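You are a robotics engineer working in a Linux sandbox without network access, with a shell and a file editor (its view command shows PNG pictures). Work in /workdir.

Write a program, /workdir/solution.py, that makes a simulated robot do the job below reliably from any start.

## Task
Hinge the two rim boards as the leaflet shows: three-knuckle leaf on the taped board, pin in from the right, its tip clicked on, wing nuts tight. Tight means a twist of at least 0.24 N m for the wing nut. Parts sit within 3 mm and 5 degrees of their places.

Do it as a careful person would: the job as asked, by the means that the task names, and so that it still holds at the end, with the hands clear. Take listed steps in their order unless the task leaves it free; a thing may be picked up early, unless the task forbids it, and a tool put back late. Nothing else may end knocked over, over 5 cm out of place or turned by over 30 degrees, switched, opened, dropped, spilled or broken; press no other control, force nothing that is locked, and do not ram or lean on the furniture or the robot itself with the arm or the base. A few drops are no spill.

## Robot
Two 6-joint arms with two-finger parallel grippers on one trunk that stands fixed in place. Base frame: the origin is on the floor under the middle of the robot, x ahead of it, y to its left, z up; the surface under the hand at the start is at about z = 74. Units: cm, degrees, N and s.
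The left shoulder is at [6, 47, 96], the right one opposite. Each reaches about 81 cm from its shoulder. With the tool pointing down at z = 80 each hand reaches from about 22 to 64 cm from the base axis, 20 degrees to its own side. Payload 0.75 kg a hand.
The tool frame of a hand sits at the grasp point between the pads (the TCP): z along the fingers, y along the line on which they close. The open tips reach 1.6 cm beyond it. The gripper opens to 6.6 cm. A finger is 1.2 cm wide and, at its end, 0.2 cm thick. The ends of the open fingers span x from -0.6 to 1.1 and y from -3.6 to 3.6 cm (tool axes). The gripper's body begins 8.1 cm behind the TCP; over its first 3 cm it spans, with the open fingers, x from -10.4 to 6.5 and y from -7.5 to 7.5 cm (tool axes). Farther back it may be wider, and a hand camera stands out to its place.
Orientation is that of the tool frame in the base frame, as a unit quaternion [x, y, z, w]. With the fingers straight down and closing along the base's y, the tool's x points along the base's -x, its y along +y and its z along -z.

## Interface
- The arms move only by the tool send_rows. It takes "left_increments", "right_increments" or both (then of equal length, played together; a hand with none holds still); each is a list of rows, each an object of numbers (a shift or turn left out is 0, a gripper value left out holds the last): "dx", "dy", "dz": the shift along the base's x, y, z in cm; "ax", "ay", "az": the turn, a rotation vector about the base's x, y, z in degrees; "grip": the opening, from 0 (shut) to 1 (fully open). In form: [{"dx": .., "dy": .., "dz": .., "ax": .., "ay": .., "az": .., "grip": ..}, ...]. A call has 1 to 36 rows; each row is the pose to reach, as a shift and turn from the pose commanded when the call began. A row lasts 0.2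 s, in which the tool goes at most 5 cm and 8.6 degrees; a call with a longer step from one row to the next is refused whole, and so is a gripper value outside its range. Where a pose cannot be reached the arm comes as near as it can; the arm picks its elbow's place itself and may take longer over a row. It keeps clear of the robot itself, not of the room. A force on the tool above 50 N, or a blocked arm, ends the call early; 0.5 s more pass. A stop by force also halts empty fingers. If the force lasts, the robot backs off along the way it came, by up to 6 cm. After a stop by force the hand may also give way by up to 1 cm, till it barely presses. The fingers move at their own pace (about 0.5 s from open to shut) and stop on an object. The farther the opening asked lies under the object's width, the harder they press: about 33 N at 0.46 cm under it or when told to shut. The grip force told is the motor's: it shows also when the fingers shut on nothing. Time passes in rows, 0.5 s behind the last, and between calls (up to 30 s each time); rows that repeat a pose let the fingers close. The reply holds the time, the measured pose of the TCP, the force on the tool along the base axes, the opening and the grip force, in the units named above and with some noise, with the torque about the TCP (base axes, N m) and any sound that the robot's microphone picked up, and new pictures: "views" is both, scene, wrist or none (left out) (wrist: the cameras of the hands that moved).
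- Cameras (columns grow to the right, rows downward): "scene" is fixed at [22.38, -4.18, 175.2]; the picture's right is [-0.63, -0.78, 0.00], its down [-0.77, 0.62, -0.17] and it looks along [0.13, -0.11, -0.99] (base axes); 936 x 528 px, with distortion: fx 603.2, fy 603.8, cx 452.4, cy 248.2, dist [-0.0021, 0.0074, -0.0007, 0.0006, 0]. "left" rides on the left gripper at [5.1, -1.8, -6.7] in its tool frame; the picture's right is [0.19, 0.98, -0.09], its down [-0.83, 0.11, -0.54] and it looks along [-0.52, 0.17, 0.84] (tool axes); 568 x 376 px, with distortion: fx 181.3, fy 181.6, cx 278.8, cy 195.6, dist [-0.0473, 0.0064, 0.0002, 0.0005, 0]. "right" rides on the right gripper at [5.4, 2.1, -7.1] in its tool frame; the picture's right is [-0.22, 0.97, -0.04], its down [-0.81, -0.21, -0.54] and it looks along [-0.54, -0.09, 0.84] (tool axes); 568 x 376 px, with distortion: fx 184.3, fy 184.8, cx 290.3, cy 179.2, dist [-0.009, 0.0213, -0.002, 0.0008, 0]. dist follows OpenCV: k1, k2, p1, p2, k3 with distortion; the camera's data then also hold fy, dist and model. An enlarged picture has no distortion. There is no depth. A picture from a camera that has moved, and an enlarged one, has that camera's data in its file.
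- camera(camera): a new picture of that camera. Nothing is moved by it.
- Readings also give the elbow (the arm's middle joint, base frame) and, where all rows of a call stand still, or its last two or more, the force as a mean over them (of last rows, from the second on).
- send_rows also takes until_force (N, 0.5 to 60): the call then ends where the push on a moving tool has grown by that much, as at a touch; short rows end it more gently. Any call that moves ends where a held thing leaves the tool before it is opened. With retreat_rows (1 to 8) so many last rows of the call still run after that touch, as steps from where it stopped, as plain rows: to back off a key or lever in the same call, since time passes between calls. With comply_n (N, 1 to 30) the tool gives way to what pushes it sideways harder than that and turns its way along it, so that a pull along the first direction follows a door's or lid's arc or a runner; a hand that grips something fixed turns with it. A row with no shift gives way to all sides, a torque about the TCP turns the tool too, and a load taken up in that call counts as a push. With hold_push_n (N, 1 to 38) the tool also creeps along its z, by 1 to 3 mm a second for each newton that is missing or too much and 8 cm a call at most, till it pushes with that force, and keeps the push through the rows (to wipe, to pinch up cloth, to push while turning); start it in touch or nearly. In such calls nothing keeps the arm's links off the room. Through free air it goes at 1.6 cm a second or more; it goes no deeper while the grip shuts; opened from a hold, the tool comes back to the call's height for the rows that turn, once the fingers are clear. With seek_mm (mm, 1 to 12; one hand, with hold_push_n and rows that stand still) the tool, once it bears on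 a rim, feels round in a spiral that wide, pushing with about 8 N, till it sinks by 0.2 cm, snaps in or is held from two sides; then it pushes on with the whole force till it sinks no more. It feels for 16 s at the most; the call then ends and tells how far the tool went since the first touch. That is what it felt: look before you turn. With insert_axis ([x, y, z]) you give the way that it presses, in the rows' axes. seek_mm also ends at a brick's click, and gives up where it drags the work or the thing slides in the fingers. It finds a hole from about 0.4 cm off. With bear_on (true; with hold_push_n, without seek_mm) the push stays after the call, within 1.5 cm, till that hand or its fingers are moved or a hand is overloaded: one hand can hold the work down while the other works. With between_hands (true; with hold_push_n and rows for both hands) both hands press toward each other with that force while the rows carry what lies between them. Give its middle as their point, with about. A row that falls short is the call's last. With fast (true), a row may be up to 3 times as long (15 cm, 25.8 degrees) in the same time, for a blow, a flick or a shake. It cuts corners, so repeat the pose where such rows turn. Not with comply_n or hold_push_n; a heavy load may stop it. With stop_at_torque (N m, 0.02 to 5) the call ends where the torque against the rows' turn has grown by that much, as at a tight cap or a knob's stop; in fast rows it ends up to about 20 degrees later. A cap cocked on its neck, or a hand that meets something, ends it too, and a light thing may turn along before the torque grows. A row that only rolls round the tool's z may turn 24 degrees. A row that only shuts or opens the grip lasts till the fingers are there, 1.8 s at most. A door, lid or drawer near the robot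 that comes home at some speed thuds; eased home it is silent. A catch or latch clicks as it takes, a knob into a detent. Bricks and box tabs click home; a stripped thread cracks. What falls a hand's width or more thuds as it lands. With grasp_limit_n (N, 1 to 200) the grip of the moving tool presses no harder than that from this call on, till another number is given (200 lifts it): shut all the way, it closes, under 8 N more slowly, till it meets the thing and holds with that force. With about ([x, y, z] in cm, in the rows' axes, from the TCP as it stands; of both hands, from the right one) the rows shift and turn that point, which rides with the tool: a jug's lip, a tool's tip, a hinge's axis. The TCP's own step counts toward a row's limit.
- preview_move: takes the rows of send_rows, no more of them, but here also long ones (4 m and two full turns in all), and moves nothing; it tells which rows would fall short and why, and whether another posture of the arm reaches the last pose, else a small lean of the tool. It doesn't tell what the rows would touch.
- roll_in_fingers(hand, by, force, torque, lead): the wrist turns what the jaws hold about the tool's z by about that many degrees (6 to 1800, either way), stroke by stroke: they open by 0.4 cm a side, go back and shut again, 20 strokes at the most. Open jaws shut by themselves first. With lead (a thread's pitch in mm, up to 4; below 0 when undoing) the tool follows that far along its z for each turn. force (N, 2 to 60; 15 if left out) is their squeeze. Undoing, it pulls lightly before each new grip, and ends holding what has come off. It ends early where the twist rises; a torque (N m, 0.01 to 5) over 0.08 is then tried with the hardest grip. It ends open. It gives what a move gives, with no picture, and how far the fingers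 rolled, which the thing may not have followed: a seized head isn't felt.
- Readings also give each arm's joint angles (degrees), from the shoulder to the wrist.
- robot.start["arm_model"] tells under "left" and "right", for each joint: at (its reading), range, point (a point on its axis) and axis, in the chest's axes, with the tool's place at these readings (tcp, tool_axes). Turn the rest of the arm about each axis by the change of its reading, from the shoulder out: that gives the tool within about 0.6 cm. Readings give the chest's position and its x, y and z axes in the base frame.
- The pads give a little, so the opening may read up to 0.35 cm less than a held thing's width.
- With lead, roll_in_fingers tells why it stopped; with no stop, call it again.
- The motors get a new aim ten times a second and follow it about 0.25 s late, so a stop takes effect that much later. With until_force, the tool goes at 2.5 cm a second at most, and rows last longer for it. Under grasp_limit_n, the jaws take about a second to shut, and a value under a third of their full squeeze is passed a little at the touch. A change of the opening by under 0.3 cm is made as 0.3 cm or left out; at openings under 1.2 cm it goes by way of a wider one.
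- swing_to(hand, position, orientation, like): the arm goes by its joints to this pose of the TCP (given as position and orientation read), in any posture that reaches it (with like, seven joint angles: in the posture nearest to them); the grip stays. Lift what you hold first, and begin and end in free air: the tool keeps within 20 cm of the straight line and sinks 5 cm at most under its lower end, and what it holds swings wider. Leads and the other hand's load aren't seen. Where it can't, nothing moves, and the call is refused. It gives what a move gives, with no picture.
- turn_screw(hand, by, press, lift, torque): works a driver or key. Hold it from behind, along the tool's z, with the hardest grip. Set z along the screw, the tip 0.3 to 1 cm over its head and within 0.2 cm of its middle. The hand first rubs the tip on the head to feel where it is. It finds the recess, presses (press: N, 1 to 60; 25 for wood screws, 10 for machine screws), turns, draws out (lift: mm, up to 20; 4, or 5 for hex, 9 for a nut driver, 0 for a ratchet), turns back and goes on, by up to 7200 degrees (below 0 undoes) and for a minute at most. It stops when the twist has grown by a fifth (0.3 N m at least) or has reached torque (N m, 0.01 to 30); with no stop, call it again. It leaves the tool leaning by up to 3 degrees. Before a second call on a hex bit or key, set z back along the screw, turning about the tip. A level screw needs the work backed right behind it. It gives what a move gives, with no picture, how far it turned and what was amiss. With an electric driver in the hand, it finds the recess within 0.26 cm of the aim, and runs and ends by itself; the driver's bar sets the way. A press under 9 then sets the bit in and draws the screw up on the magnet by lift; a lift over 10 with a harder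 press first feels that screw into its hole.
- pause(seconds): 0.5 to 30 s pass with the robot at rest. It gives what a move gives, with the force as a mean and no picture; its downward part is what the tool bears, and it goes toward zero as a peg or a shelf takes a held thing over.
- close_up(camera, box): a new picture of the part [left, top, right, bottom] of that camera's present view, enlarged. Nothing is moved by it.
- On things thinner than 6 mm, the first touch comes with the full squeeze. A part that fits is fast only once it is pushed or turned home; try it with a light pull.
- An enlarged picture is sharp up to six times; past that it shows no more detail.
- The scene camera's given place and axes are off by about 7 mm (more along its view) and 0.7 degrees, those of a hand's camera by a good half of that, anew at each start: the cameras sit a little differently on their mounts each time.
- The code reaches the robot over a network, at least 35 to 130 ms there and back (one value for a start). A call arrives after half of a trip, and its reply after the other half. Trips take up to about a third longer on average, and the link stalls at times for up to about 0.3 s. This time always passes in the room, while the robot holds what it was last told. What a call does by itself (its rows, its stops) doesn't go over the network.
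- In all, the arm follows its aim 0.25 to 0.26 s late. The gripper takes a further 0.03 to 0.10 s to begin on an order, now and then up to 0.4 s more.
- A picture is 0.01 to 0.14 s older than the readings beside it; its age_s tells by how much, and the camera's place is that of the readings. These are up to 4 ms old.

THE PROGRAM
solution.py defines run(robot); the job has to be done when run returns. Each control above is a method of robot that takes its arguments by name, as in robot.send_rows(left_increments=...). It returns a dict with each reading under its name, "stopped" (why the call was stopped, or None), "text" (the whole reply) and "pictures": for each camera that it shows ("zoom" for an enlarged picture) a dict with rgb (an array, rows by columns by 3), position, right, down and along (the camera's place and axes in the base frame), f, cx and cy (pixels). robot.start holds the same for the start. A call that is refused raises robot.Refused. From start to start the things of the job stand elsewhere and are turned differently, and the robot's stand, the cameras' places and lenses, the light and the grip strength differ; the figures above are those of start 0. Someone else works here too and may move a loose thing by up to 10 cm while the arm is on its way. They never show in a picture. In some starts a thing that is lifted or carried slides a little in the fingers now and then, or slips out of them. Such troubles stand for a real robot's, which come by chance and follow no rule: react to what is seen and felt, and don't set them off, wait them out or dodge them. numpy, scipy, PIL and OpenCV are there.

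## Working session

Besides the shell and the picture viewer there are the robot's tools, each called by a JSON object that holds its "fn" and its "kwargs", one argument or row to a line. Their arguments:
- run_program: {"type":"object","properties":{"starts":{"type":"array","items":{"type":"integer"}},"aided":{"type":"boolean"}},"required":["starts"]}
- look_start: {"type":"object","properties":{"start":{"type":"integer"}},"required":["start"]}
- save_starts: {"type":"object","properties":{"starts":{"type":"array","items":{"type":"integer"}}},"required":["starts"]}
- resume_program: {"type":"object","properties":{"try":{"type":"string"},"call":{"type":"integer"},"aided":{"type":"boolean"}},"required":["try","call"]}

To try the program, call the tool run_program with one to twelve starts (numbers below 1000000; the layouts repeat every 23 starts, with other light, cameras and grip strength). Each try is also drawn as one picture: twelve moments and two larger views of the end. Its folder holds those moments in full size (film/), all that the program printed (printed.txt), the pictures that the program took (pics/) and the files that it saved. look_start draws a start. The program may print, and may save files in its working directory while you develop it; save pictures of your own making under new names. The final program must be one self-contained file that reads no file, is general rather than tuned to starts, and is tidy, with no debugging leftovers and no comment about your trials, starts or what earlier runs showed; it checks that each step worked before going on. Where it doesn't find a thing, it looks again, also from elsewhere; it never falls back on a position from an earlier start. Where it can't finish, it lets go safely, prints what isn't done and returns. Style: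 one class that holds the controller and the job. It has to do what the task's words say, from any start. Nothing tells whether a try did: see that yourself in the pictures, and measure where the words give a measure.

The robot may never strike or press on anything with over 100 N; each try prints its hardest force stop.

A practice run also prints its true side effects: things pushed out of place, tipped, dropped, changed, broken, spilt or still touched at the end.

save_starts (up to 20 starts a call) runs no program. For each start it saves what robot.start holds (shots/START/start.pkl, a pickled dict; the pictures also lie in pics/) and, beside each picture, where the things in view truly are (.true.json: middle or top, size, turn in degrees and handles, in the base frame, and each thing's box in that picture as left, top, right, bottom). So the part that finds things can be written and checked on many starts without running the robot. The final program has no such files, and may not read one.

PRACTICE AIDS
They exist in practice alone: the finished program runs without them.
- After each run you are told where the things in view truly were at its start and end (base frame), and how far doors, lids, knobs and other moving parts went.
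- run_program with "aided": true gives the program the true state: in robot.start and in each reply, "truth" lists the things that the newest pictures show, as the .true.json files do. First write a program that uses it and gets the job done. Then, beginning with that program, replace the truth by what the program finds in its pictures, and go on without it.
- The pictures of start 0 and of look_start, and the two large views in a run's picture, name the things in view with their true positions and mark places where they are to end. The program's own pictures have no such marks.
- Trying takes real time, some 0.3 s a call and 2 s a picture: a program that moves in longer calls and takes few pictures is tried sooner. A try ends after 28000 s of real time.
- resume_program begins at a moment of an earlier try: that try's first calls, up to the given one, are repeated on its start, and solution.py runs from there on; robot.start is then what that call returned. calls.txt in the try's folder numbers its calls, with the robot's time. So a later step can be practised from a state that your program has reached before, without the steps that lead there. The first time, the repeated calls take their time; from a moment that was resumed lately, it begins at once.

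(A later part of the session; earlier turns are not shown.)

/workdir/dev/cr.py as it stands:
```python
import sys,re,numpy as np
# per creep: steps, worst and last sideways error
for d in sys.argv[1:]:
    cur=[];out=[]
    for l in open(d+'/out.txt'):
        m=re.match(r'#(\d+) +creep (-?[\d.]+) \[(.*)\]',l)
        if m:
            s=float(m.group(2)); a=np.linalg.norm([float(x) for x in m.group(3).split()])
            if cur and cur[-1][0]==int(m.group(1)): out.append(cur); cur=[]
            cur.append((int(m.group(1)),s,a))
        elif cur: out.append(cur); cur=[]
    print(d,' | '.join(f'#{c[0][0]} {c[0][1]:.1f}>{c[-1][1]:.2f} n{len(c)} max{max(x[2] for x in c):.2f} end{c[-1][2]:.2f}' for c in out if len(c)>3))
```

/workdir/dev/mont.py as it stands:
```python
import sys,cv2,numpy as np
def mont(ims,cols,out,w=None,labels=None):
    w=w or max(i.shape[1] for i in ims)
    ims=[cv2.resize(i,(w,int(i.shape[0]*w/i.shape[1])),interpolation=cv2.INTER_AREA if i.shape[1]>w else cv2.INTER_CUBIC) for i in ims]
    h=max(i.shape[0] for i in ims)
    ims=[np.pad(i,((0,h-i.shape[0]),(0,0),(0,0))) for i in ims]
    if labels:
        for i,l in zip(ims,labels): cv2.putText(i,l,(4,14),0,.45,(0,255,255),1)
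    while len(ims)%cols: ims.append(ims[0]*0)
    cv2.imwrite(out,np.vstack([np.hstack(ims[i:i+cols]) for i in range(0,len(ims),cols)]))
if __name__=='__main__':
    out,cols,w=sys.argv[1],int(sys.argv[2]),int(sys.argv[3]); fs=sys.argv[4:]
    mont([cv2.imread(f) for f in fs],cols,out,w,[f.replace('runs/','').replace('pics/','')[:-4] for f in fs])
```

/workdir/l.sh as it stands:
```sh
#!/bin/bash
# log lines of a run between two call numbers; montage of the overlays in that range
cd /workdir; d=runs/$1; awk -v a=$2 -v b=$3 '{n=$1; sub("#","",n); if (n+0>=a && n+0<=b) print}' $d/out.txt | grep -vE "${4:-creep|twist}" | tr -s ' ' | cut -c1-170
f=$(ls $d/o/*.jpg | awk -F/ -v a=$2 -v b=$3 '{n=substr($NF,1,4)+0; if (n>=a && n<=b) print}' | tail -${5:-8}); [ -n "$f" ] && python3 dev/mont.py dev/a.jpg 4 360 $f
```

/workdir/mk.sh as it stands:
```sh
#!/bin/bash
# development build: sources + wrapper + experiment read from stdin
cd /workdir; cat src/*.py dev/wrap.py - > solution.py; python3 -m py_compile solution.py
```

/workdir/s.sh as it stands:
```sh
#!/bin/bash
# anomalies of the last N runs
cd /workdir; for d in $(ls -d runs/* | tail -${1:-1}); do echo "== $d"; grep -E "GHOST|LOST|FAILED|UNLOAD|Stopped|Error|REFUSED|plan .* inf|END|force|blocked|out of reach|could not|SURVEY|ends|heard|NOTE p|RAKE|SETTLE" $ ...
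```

```bash
cd /workdir; ./s.sh 6 600; python3 dev/cr.py $(ls -d runs/* | tail -6) | cut -c1-300
```

```text
== runs/060_start203
#98 SURVEY| #427 ['heard: snap']|#457 LOST AT PICK 0.0 3.308|#470 GHOST nut [ 35.06 -17.41 73.74]|#499 SURVEY|#1238 SETTLE -0.028|#1240 END 9 t 2241.8 real 1904|

== runs/060_start205
#99 SURVEY|#276 OFFER FAILED pin|#317 OFFER FAILED pin|#363 OFFER FAILED pin|#410 OFFER FAILED pin|#410 UNLOAD pin 1.26|#512 inf tip|#512 RAKE 1.344| #518 ['(left hand) 50 N|#523 inf tip|#523 RAKE 1.452| #647 ['heard: snap']|#1374 SETTLE -0.075|#1376 END 9 t 2370.6 real 2093|

== runs/060_start206
#97 SURVEY|#130 OFFER FAILED leaf3|#130 UNLOAD leaf3 1.67|#184 OFFER FAILED leaf3|#226 OFFER FAILED leaf3|#269 OFFER FAILED leaf3|#269 UNLOAD leaf3 1.67|#308 LOST AT PICK 2.21 1.637|#357 OFFER FAILED leaf3|#757 OFFER FAILED tip|#784 OFFER FAILED tip|#811 OFFER FAILED tip| #872 ['heard: snap']|#898 GHOST nut [ 45.15 -12.16 74.24]|#927 SURVEY| #1017 ['(right hand) 50 N| #1364 ['(right hand) 50 N| #1570 ['(right hand) 50 N| #1638 ["right OOR the arm can't take that pose from this posture; short by 0.0 cm and 4.0 degrees)"]| #1695 ['right OOR the arm is stretched; short by 0.0 cm and 4.0 degrees)'

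== runs/060_start220
#98 SURVEY| #397 ['heard: snap']|#623 OFFER FAILED nut|#881 inf nut|#881 RAKE 3.365|#1123 SETTLE 0.006|#1125 END 9 t 2066.6 real 1702|

== runs/060_start222
#99 SURVEY|#116 UNLOAD leaf3 0.0|#146 SURVEY|#375 inf pin|#405 SURVEY|#407 inf pin|#436 SURVEY|#438 inf pin|#465 SURVEY|#467 inf pin|#497 SURVEY|#499 inf pin|#526 SURVEY|#528 inf pin|#558 SURVEY|#644 OFFER FAILED pin| #810 ['heard: snap']|#1568 SETTLE 0.053|#1571 END 9 t 2791.1 real 2285|

== runs/060_start223
#98 SURVEY| #506 ['heard: snap']|#600 OFFER FAILED nut| #716 ['(right hand) 50 N|#1266 SETTLE 0.095|#1268 END 9 t 2022.2 real 1682|

runs/060_start203 #162 0.5>0.03 n5 max0.09 end0.03 | #244 2.0>0.02 n31 max0.22 end0.03 | #274 9.2>0.03 n33 max0.17 end0.17 | #340 0.9>0.07 n27 max0.17 end0.13 | #370 2.1>0.03 n56 max0.17 end0.05 | #432 0.6>0.58 n7 max0.08 end0.07
runs/060_start205 #133 0.5>-0.01 n7 max0.08 end0.06 | #248 2.0>0.70 n28 max0.20 end0.17 | #293 2.0>0.73 n24 max0.17 end0.16 | #334 2.0>0.69 n29 max0.17 end0.15 | #380 1.9>0.66 n30 max0.19 end0.19 | #454 2.0>-0.00 n24 max0.13 end0.02 | #477 8.3>-0.04 n29 max0.19 end0.19 | #564 1.1>0.20 n18 max0.22 en
runs/060_start206 #123 0.6>-0.07 n6 max0.47 end0.47 | #177 0.5>0.45 n6 max0.11 end0.06 | #217 1.0>0.81 n8 max0.08 end0.08 | #256 1.4>1.44 n12 max0.24 end0.22 | #347 0.5>-0.14 n9 max0.13 end0.11 | #385 0.6>-0.08 n6 max0.14 end0.11 | #504 1.9>-0.08 n32 max0.21 end0.02 | #535 8.9>7.96 n17 max0.17 end0.
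runs/060_start220 #135 0.5>-0.08 n7 max0.06 end0.04 | #219 1.8>0.00 n26 max0.30 end0.04 | #244 8.3>-0.03 n27 max0.20 end0.20 | #314 1.0>0.20 n22 max0.16 end0.05 | #339 2.2>0.66 n54 max0.60 end0.09 | #402 0.6>0.58 n7 max0.08 end0.06
runs/060_start222 #276 2.0>-0.06 n28 max0.28 end0.06 | #303 9.1>-0.10 n65 max1.05 end1.05 | #608 2.0>0.84 n36 max0.65 end0.36 | #661 2.0>-0.03 n23 max0.31 end0.04 | #683 9.1>0.01 n33 max0.10 end0.09 | #750 0.9>-0.01 n19 max0.21 end0.01 | #772 2.1>-0.07 n35 max0.14 end0.04 | #815 0.6>0.20 n10 max0.25
runs/060_start223 #166 0.6>0.01 n5 max0.02 end0.02 | #272 0.2>0.06 n7 max0.10 end0.08 | #316 2.0>0.00 n26 max0.25 end0.07 | #341 9.6>0.01 n43 max0.27 end0.25 | #415 1.3>0.06 n30 max0.16 end0.08 | #448 2.2>0.68 n49 max0.24 end0.20 | #511 0.6>0.56 n7 max0.11 end0.10
```

```bash
cd /workdir; ./l.sh 060_start206 98 160 "xxx" 1 | sed 's/creep //' | cut -c1-120 | grep -v SURVEY | awk '!/sink/||NR%2'; d=runs/060_start206/o; python3 dev/mont.py dev/a.jpg 4 400 $(ls $d/* | awk -F/ '$NF>"0099" && $NF<"0160"' | grep -v _loc | head -8)
```

```text
#99 sight leaf3 0.957 [-0.11 0.09 0.14 0.25 0.13 1.13] h 1.936 [ 0. -0. 1.] 1.0
#99 plan leaf3 2.479 left 1.637 30.124 None
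#102 sight leaf3 0.931 [ 0.1 -0.02 -0.06 -0.18 -0.1 0.19] h 1.874 [ 0. -0. 1.] 1.0
#105 sink 0.439 [-0.04 0.1 ] 0.0 [-0.24 0.41 -0.09]
#107 sink 0.294 [-0.06 -0. ] 0.04 [-0.1 0.58 -0.36]
#109 sink 0.006 [ 0.12 -0.11] 0.0 [-0.07 0.35 0.27]
#109 at grip [-0.12 0.11 0.01 0.05 0.09 0.05]
#112 load leaf3 1.67 0.984 [ 0. -0. 0.04 0.18 -0.45 -0.54]
#115 load leaf3 1.67 0.996 [ 0. -0. -0. 0.01 0.01 0.21]
#116 locate board [-0.05 -0.07 -0.01 0.05 0.01 -0.04] 0.929
#118 sink 0.504 [-0.01 0.01] 0.0 [-0.02 0.5 1.1 ]
#120 sink 0.462 [-0.05 0.06] 0.313 [-0.01 0.2 1.21]
#122 sink 0.288 [-0.05 0.06] 0.385 [-0.04 0.11 1.2 ]
#123 0.595 [ 0.16 -0.33 0. ] 0.0 0.331
#124 0.516 [ 0.17 -0.33 0. ] 0.0 0.113
#125 0.349 [ 0.19 -0.33 0. ] 0.0 -0.078
#126 0.299 [ 0.2 -0.33 0. ] 0.05 -0.179
#127 0.21 [ 0.21 -0.38 0. ] 0.022 -0.355
#128 -0.073 [ 0.25 -0.4 0. ] 0.0 0.014
#129 load leaf3 1.67 0.966 [ -0.26 -0.01 0.02 0.84 -13.38 0.45]
#130 OFFER FAILED leaf3
#130 UNLOAD leaf3 1.67
#134 sink 0.285 [ 0.12 -0.17] 0.0 [ 0.05 0.65 -0.17]
#136 sink 0.136 [ 0.17 -0.22] 0.0 [ 0.05 0.56 -0.22]
#138 sink -0.025 [ 0.2 -0.24] 0.02 [ 0.03 0.42 -0.14]
#139 at drop [-0.12 0.18 0.13 0.43 0.29 -0.31]
#145 sight leaf3 0.925 [-0.06 -0.02 -0. -0.72 -0.02 0.53] h 0.122 [0.01 0. 1. ] 1.0
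#145 plan leaf3 2.875 left 1.637 30.396 None
#148 sight leaf3 0.904 [ 0.04 0.01 -0.02 0.81 -0.22 -0.12] h 0.1 [-0.01 -0.01 1. ] 1.0
#150 sink 0.816 [-0.08 0.02] 0.0 [0.23 0.2 0.86]
#152 sink 0.362 [-0.09 -0.01] 0.0 [0.21 0.15 0.9 ]
#154 sink 0.151 [-0.01 -0.05] 0.0 [0.31 0.45 0.49]
#156 sink 0.038 [0.07 0.01] 0.015 [0.13 0.19 0.62]
#156 at grip [-0.07 -0.01 0.04 0.08 -0.1 -0.06]
#159 load leaf3 1.67 0.928 [ 0.02 -0.01 0.04 0.19 -0.48 -0.31]
```

```bash
cd /workdir && ls && wc -l src/* && ls runs | tail -8 && cat go.sh s.sh l.sh
```

```text
__pycache__
dev
go.sh
l.sh
last.sh
mk.sh
o.sh
part.sh
pics
re.sh
runs
s.sh
shots
solution.py
src
start0
    66 src/10_geom.py
    62 src/15_kin.py
   203 src/20_shapes.py
   239 src/30_vision.py
   438 src/40_base.py
   244 src/50_find.py
    98 src/55_locate.py
    95 src/60_plan.py
   212 src/70_handle.py
   359 src/80_fit.py
    41 src/90_job.py
  2057 total
058_start200
059_start182
060_start203
060_start205
060_start206
060_start220
060_start222
060_start223
#!/bin/bash
cd /workdir; if [ -n "$1" ]; then grep "CHECKPOINT $2 " runs/$1/out.txt; echo "def run(robot): go(robot,'$1/ck_$2.pkl')" | ./mk.sh; else echo "def run(robot): go(robot)" | ./mk.sh; fi
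#!/bin/bash
# anomalies of the last N runs
cd /workdir; for d in $(ls -d runs/* | tail -${1:-1}); do echo "== $d"; grep -E "GHOST|LOST|FAILED|UNLOAD|Stopped|Error|REFUSED|plan .* inf|END|force|blocked|out of reach|could not|SURVEY|ends|heard|NOTE p|RAKE|SETTLE" $d/out.txt | sed -E 's/; the commanded pose is now the measured one//; s/SURVEY .*/SURVEY/; s/stopped in row [0-9]+ //; s/: the force on the tool passed its limit at//; s/ \(the readings.*//; s/plan (\w+) inf.*/inf \1/' | sed -E "s/(RAKE) ([0-9.inf]+).*/\1 \2/; s/ hand out of reach.*row [0-9]+: / OOR /" | tr -s ' ' | cut -c1-110 | tr '\n' '|' | cut -c1-${2:-700}; echo; done
#!/bin/bash
# log lines of a run between two call numbers; montage of the overlays in that range
cd /workdir; d=runs/$1; awk -v a=$2 -v b=$3 '{n=$1; sub("#","",n); if (n+0>=a && n+0<=b) print}' $d/out.txt | grep -vE "${4:-creep|twist}" | tr -s ' ' | cut -c1-170
f=$(ls $d/o/*.jpg | awk -F/ -v a=$2 -v b=$3 '{n=substr($NF,1,4)+0; if (n>=a && n<=b) print}' | tail -${5:-8}); [ -n "$f" ] && python3 dev/mont.py dev/a.jpg 4 360 $f
```

```bash
cd /workdir && cat src/80_fit.py src/90_job.py
```

```text
    # ------------------------------------------------------------ the leaves

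    def offer_leaf(self, arm, place, rest):
        """Lower the held leaf over its two studs; True if both have entered their holes."""
        top = STUD_HEIGHT * self.size
        holes = self.size * box([STUD_X], (-STUD_Y, STUD_Y), [0])
        board = self.locate_board(arm)
        goal = board @ place @ inv(arm.load.hold)
        point = apply(arm.load.hold, holes.mean(axis=0))
        self.lower(arm, shift(z=top) @ goal, point, 0.055, 0.3)
        self.creep(arm, apply(goal, point) + rest * UP, point, -UP, top)
        if self.check_load(arm):
            if apply(inv(board) @ self.load_pose(arm), holes)[:, 2].max() < top - 0.2:
                return True
        self.rise(arm, 2)
        return False

    def fit_leaf(self, kind):
        """The two-knuckle leaf is let go above its seat, where the fingers meet the other one."""
        place, rest = (turn(), 0.1) if kind == "leaf3" else (turn(z=180), 0.5 * self.size)
        seat = self.board @ place
        arm = self.deliver(kind, [shift(z=rest + 0.1) @ seat], (3.1 - rest) * UP,
                           lambda arm: self.offer_leaf(arm, place, rest),
                           lambda arm, grip: 1.5 * (grip[0, 0] > 0.5))
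        leaf = self.let_go(arm, 0.6)
        self.rise(arm)
        self.grip(arm, OPEN)
        leaf.pose, support = self.locate(arm, leaf, [(self.middle(kind, seat), 6)],
                                         (0.15, 0.15, 0.15, 3, 3, 2), [seat, leaf.pose])
        if support > 0.45 and norm(gap(seat, leaf.pose) / [0.5, 0.5, 0.35, 4, 4, 4]) < 1:
            self.fitted.append(leaf)
            return True
        self.loose.insert(0, leaf)
        return False

    # ------------------------------------------------------------ the pin and its tip

    def offer_pin(self, arm):
        """Feed the held pin into the knuckles; it is drawn back if it does not get half way."""
        length = PIN_LENGTH * self.size
        end = self.sight_hinge(arm, -1)
        mouth, way = end[:3, 3], end[:3, 2]
        correction = self.watch_pin(arm, end)
        for leads in ((2.4, 1.2), (0.9,)):
            if correction is not None:
                self.check_pin(arm, correction)
            goal, point = self.aligned(arm, end), apply(arm.load.hold, (0, 0, length))
            for lead in leads:
                self.glide(arm, shift(*-(length + lead) * way) @ goal, 0.1)
        self.park(self.other(arm))
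        self.creep(arm, mouth + way, point, way, give=0.8, free=0.65)
        if norm(apply(self.tool(arm), point) - mouth - way) < 0.4:
            for aside in ((0, 0), (0, 0.1), (0, -0.1), (0.12, 0), (-0.12, 0)):
                short = self.creep(arm, apply(end, (*aside, length - 0.15)), point, way, 4, 0.35, 1.3)
                log('pin short', short)  # DEV
                if short < 5 or not self.holding(arm):
                    return True
                self.creep(arm, mouth + (length - short - 0.6) * way, point, -way, 1, 0.3, 2)
            if self.creep(arm, mouth, point, -way, 1, 0.4, 2.5) > 1.5:
                return True
        self.glide(arm, shift(*-(length + 2.4) * way) @ goal, 0.1)
        return False

    def fit_pin(self):
        """Put the pin in from the right, and push its head home with the fingers if need be."""
        seat = self.axis_end(self.board, -1)
        away = UP - (PIN_LENGTH * self.size + 2.4) * seat[:3, 2]
        arm = self.deliver("pin", [shift(z=-0.3) @ seat], away, self.offer_pin, lambda arm, grip:
                           40 * (arm is self.left) + 2 * (grip[2, 0] > 0) + 2 * abs(grip[2, 2] - 0.4))
        pin = self.let_go(arm, 0.6)
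        self.rise(arm)
        self.grip(arm, OPEN)
        for _ in range(4):
            if not self.locate_cap(arm, pin):
                break
            log('standoff', self.standoff(pin))  # DEV
            if self.standoff(pin) < 0.55:
                self.fitted.append(pin)
                return True
            arm = self.right
            self.park(self.left)
            self.bear_on(arm, pin, 1.3)
            self.withdraw(arm)
        self.loose.insert(0, pin)
        return False

    def offer_tip(self, arm):
        """Slip the held tip over the pin's point, and press it on if the right hand is free."""
        if arm is self.left and self.right.bearing is None:
            self.bear_on(self.right, self.fitted[2])
        end = self.sight_hinge(arm, 1)
        mouth, way = end[:3, 3], end[:3, 2]
        goal, point = self.aligned(arm, end), arm.load.hold[:3, 3]
        for lead in (3.2, 2.2):
            self.glide(arm, shift(*-lead * way) @ goal, 0.1)
        short = self.creep(arm, mouth - 0.1 * way, point, way, give=1.1, free=0.6)
        log('tip short', short)  # DEV
        if arm is self.left and short < 1.1 * self.size:
            arm.bearing = point
            self.squeeze()
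            arm.bearing = None
        standoff = (mouth - apply(self.tool(arm), point)) @ way
        if self.snapped() or standoff < 0.9 * self.size and self.width(arm) > 0.12:
            return True
        self.glide(arm, shift(*-3.2 * way) @ goal, 0.1)
        return False

    def bear_on(self, arm, part, give=0.55):
        """Bring the shut fingers up against the outer end of the pin's head or of its tip."""
        poses, costs = push_poses()
        end = self.cap_seat(part) @ shift(z=-CAP_LENGTH * self.size)
        ready = end @ shift(z=-0.8) @ poses
        own_side = arm.side * apply(inv(self.board) @ ready, hand_points(0)[1])[..., 1]
        self.chart(without=part)
        costs = costs + self.pose_costs(arm, shift(z=-0.2) @ end @ poses, 0, 3 * UP - 0.8 * end[:3, 2], 1.5)
        costs[own_side.min(axis=1) < 2] = np.inf
        if np.isinf(costs.min()):
            raise RuntimeError(f"the {arm.name} hand does not reach the end of the pin")
        push = poses[costs.argmin()]
        log('bear', arm.name, costs.min(), inv(push)[:3, 3], inv(push)[:3, 2])  # DEV
        self.chart()
        self.travel(arm, shift(z=3) @ ready[costs.argmin()], grip=OPEN)
        lead = 0.7 if self.locate_cap(arm, part) else 2.2
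        x, y, out = apply(inv(end) @ part.pose, (0, 0, -CAP_LENGTH * self.size))
        arm.bearing = inv(push)[:3, 3]
        self.grip(arm, 0)
        self.lower(arm, end @ shift(x, y, out - lead) @ push, arm.bearing, 0.1)
        short = self.creep(arm, apply(end, (x, y, 0.15)), arm.bearing, end[:3, 2], give=give, free=0.4)
        part.pose = self.cap_seat(part) @ shift(z=min(0, 0.15 - short))

    def withdraw(self, arm):
        """Take a hand that bears on an end of the pin away from it."""
        if arm.bearing is not None:
            arm.bearing = None
            self.glide(arm, shift(*0.6 * arm.side * self.board[:3, 1]) @ self.tool(arm), 0.1)
            self.rise(arm)
            self.grip(arm, OPEN)

    def leave_pin(self):
        """Take the hands off the pin; the right one first takes up the pin's play."""
        arm, way = self.right, self.board[:3, 1]
        self.withdraw(self.left)
        if arm.bearing is not None:
            self.creep(arm, apply(self.tool(arm), arm.bearing) + 0.6 * way, arm.bearing, way, give=0.44)
        self.withdraw(arm)

    def snapped(self):
        """Whether the tip has been heard to snap on, and not to pop off since."""
        return self.heard.rfind("snap") > self.heard.rfind("pop")

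    def squeeze(self):
        """Press head and tip together between the hands, ever harder, until they snap.

        Friction in shoulder and elbow reads as a large force, so these are eased while the wrists
        go on pressing. The left hand also rocks the tip, to free it where it sits askew.
        """
        across = self.board[:3, 1]
        ways = np.array([-arm.side * across for arm in self.arms])
        for arm in self.arms:
            self.take_aim(arm)
        slopes = [jacobian(arm.shoulder, self.joints(arm) + arm.errors[:6], arm.bearing)[:3]
                  for arm in self.arms]
        gains = np.degrees(slopes) / 100 / STIFFNESS

        def places():
            return np.array([apply(self.tool(arm), arm.bearing) for arm in self.arms])

        def command(aims, rows):
            return self.play([(arm, np.linspace(arm.aim, aim, rows + 1)[1:])
                              for arm, aim in zip(self.arms, aims)])

        start, slack, pushes = places(), [arm.aim for arm in self.arms], np.zeros(2)
        for step in range(32):
            drift = places() - start
            log('squeeze', pushes.round(), *drift @ self.board[:3, :3], *[(np.array(self.state[h + '_force']) @ self.board[:3, :3]).round() for h in HANDS])  # DEV
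            drift -= np.outer(drift @ across, across)
            if self.snapped() or norm(drift, axis=1).max() > 0.6:
                break
            lags = np.array([np.abs(arm.aim - self.joints(arm)).max() for arm in self.arms])
            more = np.min([3 * (MOST_LAG - lags), 32 - pushes, pushes[::-1] + 10 - pushes], axis=0)
            pushes += more.clip(-2, 2)
            forces = more.clip(-2, 2)[:, None] * ways - 8 * drift
            forces[0] += 4 * (step > 10) * (self.board @ turn(y=60 * step))[:3, 2]
            aims = []
            for arm, force, gain in zip(self.arms, forces, gains):
                read = np.array(self.state[arm.name + "_force"])
                relief = read * max(0, 1 - 37 / norm(read))
                aims.append(arm.aim + force @ gain + relief @ gain * [0, 1, 1, 0, 0, 0])
            if not command(aims, 2):
                return
        command(slack, 10)

    def fit_tip(self):
        seat, pin = self.axis_end(self.board, 1), self.fitted[2]
        arm = self.deliver("tip", [shift(z=-0.25) @ seat], UP - 3.2 * seat[:3, 2], self.offer_tip,
                           lambda arm, grip: 6 if arm is self.right else 30 * max(0, 0.45 - grip[2, 2]))
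        tip = self.let_go(arm, 0.6)
        self.rise(arm)
        self.grip(arm, OPEN)
        self.leave_pin()
        self.fitted.append(tip)
        home = self.snapped()
        for _ in range(10):
            if home or not self.locate_cap(arm, tip):
                break
            arm = self.left
            self.park(self.right)
            self.bear_on(self.left, tip)
            self.bear_on(self.right, pin)
            self.squeeze()
            self.leave_pin()
            home = self.snapped()
            if not home and self.locate_cap(self.left, tip) and self.locate_cap(self.right, pin):
                log('ends', self.standoff(tip) + self.standoff(pin))  # DEV
                home = self.standoff(tip) + self.standoff(pin) < 0.15
        if not home:
            self.loose.insert(0, self.fitted.pop())
        return home

    def settle_pin(self):
        """True if the pin's head is seen to lie against the knuckles; if not, push it there."""
        arm, pin = self.right, self.fitted[2]
        if self.look_at(arm, pin.pose[:3, 3], 5):
            end = self.sight_hinge(arm, -1)
            self.locate_cap(arm, pin); log('SETTLE', (inv(end) @ pin.pose)[2, 3])  # DEV
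            if self.locate_cap(arm, pin) and (inv(end) @ pin.pose)[2, 3] > -0.17:
                return True
        self.bear_on(arm, pin)
        self.withdraw(arm)
        return False

    # ------------------------------------------------------------ the wing nuts

    def offer_nut(self, arm, stud):
        """Set the held nut on a stud and start its thread; True if it then bears a pull.

        The hand turns about the line from its wrist to the nut, so the arm's big joints rest.
        """
        top = self.locate_board(arm, (apply(self.board, stud), 2.5)) @ shift(*stud)
        point, goal = arm.load.hold[:3, 3], self.aligned(arm, top)
        line = (point + HAND * UP) / norm(point + HAND * UP)
        sweep = min(400 / np.clip(angle(goal[:3, 2], -UP), 10, 25),
                    2 * (175 - abs(self.solve(arm, goal)[5])))

        def swivel(degrees):
            return shift(*point) @ turn(*degrees * line) @ shift(*-point)

        self.lower(arm, goal @ swivel(-sweep / 2), point, 0.055, 0.4)
        log('nut on', (self.load_pose(arm) - top)[:3, 3], self.state[arm.name + '_force'])  # DEV
        self.take_aim(arm)
        start = forward(arm.shoulder, arm.aim)
        self.play([(arm, [inverse(arm.shoulder, start @ swivel(by)) for by in np.linspace(0, sweep, 12)])])
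        rest = apply(self.tool(arm), point)
        self.follow(arm, [self.joints(arm) - 0.7 * SHOULDER], 0.1)
        log('nut pull', sweep, rest - top[:3, 3], apply(self.tool(arm), point)[2] - rest[2], self.state[arm.name + '_force'])  # DEV
        if not self.holding(arm) or apply(self.tool(arm), point)[2] < rest[2] + 0.17:
            self.follow(arm, [self.joints(arm)])
            return True
        self.rise(arm, 1.5)
        return False

    def fork_for(self, nut):
        """The arm that comes most upright over a nut, and its tool's pose about the nut's seat."""
        for tilt, arm in product(range(0, 37, 2), sorted(self.arms, key=lambda arm: arm.parked)):
            height = 1.05 * self.size + 0.009 * tilt
            pose = pointing(height * UP, heading(nut.pose[:3, 3] - arm.shoulder), tilt) @ shift(z=-1.07)
            poses = np.array([shift(*nut.pose[:3, 3] + lift * UP) @ pose for lift in (-1, 2)])
            if joint_room(inverse(arm.shoulder, poses) - arm.errors[:6]).min() > 4 + 4 * arm.parked:
                log('fork', arm.name, tilt)  # DEV
                return arm, pose
        raise RuntimeError("a wing nut is out of reach for turning")

    def roll(self, arm, to, rate=22, **options):
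        """Turn the wrist alone, by at most rate degrees a row; False if it meets resistance."""
        for _ in range(4):
            self.take_aim(arm)
            by = to - arm.aim[5]
            path = list(np.linspace(arm.aim, arm.aim + by * ROLL, int(abs(by) / rate) + 2)[1:])
            if self.play([(arm, path + path[-1:])], **options):
                return True
            if "left the tool" not in self.state["text"]:
                break
        return False

    def twist(self, arm):
        """Pinch the nut's hub and turn the wrist on in small steps; gives the twist that it withstood."""
        self.grip(arm, 0)
        torques, most = [0.0], 0.0
        for _ in range(24):
            if most > TIGHT or arm.aim is None or arm.aim[5] > JOINT_HIGH[5]:
                break
            self.roll(arm, arm.aim[5] + 1.6 * (torques[-1] < TIGHT))
            torques.append(-self.tool(arm)[:3, 2] @ self.state[arm.name + "_torque"])
            log('  twist', self.joints(arm)[5], self.width(arm), torques[-1])  # DEV
            most = max(most, np.mean(torques[-2:]))
        self.grip(arm, FORK_WIDE * self.size)
        return most

    def drive_nut(self, nut):
        """Run a started nut down by half turns, with the fingers astride it; True when tight."""
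        arm, pose = self.fork_for(nut)
        seated, bias = self.board[2, 3] + PLATE * self.size, np.zeros(3)
        wide, snug = FORK_WIDE * self.size, FORK_SNUG * self.size

        def move(*lifts):
            spots = [nut.pose[:3, 3] + lift * UP for lift in lifts]
            route = np.array([self.solve(arm, shift(*spot + bias) @ pose) for spot in spots])
            route[:, 5] = self.joints(arm)[5]
            self.follow(arm, route, 0.15, grip=wide)
            return spots[-1] + (pose - self.tool(arm))[:3, 3]

        self.park(self.other(arm))
        self.travel(arm, shift(*nut.pose[:3, 3] + 2.4 * UP) @ pose, grip=OPEN)
        smooth, firm = False, 0
        for stroke in range(40):
            if (not smooth or stroke % 4 == 1) and self.locate_nut(arm, nut) is None:
                self.grip(arm, OPEN)
                if self.locate_nut(arm, nut) is None:
                    return False
            wings = self.joints(arm)[5] + heading(nut.pose[:3, 1] @ self.tool(arm)[:3, :3])
            start = wrapped(wings + 75, 180) - 75
            free = (nut.pose[2, 3] - seated - 0.17) / PITCH * 360 > 158 - start - FORK_PLAY
            self.roll(arm, start, grip=wide)
            miss = move(1.4, 1, 0.6, 0.3, 0 if free else -0.25)
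            smooth, torque = miss[2] > -0.45, 0
            if smooth:
                bias = (bias + 0.6 * miss).clip(-0.3, 0.3)
                smooth = self.roll(arm, 158, 15 if free else 3, stop_at_torque=0.25, grip=snug)
                torque, smooth = 0 if smooth else self.twist(arm), smooth and free
                turned = max(0, self.joints(arm)[5] - start - FORK_PLAY)
                log('stroke', stroke, smooth, round(start), round(turned), miss, nut.pose[2, 3] - seated, torque)  # DEV
                nut.pose = nut.pose @ turn(z=-turned)
                nut.pose[2, 3] = max(seated, nut.pose[2, 3] - PITCH * turned / 360)
                self.roll(arm, start + turned, grip=wide)
            move(0.7, 1.4, 2)
            firm += torque > FIRM
            if torque > TIGHT or torque > FIRM and firm > 2:
                height = self.locate_nut(arm, nut)
                log('tight at', height, torque)  # DEV
                if height is not None and height < PLATE * self.size + 0.3:
                    return True
        raise RuntimeError("a wing nut does not run down its stud")

    def fit_nut(self, x, y):
        stud = self.size * np.array([x, y, STUD_HEIGHT])
        seats = [self.board @ shift(*stud) @ turn(z=yaw) for yaw in range(0, 360, 15)]
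        arm = self.deliver("nut", seats, 2 * UP, lambda arm: self.offer_nut(arm, stud),
                           lambda arm, grip: np.interp(angle(grip[:3, 2], -UP), (20, 41), (0, 4), right=np.inf))
        nut = self.let_go(arm)
        nut.pose = shift(*apply(self.board, stud)) @ turn(z=heading(nut.pose[:, 0]))
        self.rise(arm)
        self.fitted.append(nut)
        self.chart()
        if self.drive_nut(nut):
            return True
        self.fitted.pop()
        self.survey()
        return False

    # ------------------------------------------------------------ the whole job

    def agenda(self):
        """The steps in the leaflet's order; each gives True once it is seen to be done."""
        steps = [("three-knuckle leaf on the taped board", lambda: self.fit_leaf("leaf3")),
                 ("two-knuckle leaf on the other board", lambda: self.fit_leaf("leaf2")),
                 ("pin in from the right", self.fit_pin), ("tip clicked on", self.fit_tip)]
        for (row, x), (hand, y) in product((("far", STUD_X), ("near", -STUD_X)),
                                           (("left", STUD_Y), ("right", -STUD_Y))):
            steps.append((f"{row} {hand} wing nut tight", lambda x=x, y=y: self.fit_nut(x, y)))
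        return steps + [("pin's head home", self.settle_pin)]

    def prepare(self):
        self.find_board()
        self.calibrate()
        self.align_scene()
        self.survey()

    def assemble(self):
        for name, step in self.agenda()[len(self.fitted):]:
            if not any(step() for _ in range(4)):
                raise RuntimeError(f"four attempts failed at: {name}")
            self.done += 1
            checkpoint(f's{self.done}')  # DEV

    def run(self):
        try:
            if self.table is None:  # DEV
                self.prepare(); checkpoint('s0')  # DEV
            self.assemble()
        except (RuntimeError, self.robot.Refused) as error:
            traceback.print_exc(file=sys.stdout)  # DEV
            print(f"Stopped: {error}.")
            print("Not done:", "; ".join(name for name, _ in self.agenda()[self.done:]))
        for arm in self.arms:
            try:
                self.unload(arm)
                self.park(arm)
            except (RuntimeError, self.robot.Refused) as error:
                print(f"The {arm.name} hand could not be taken clear: {error}.")
```

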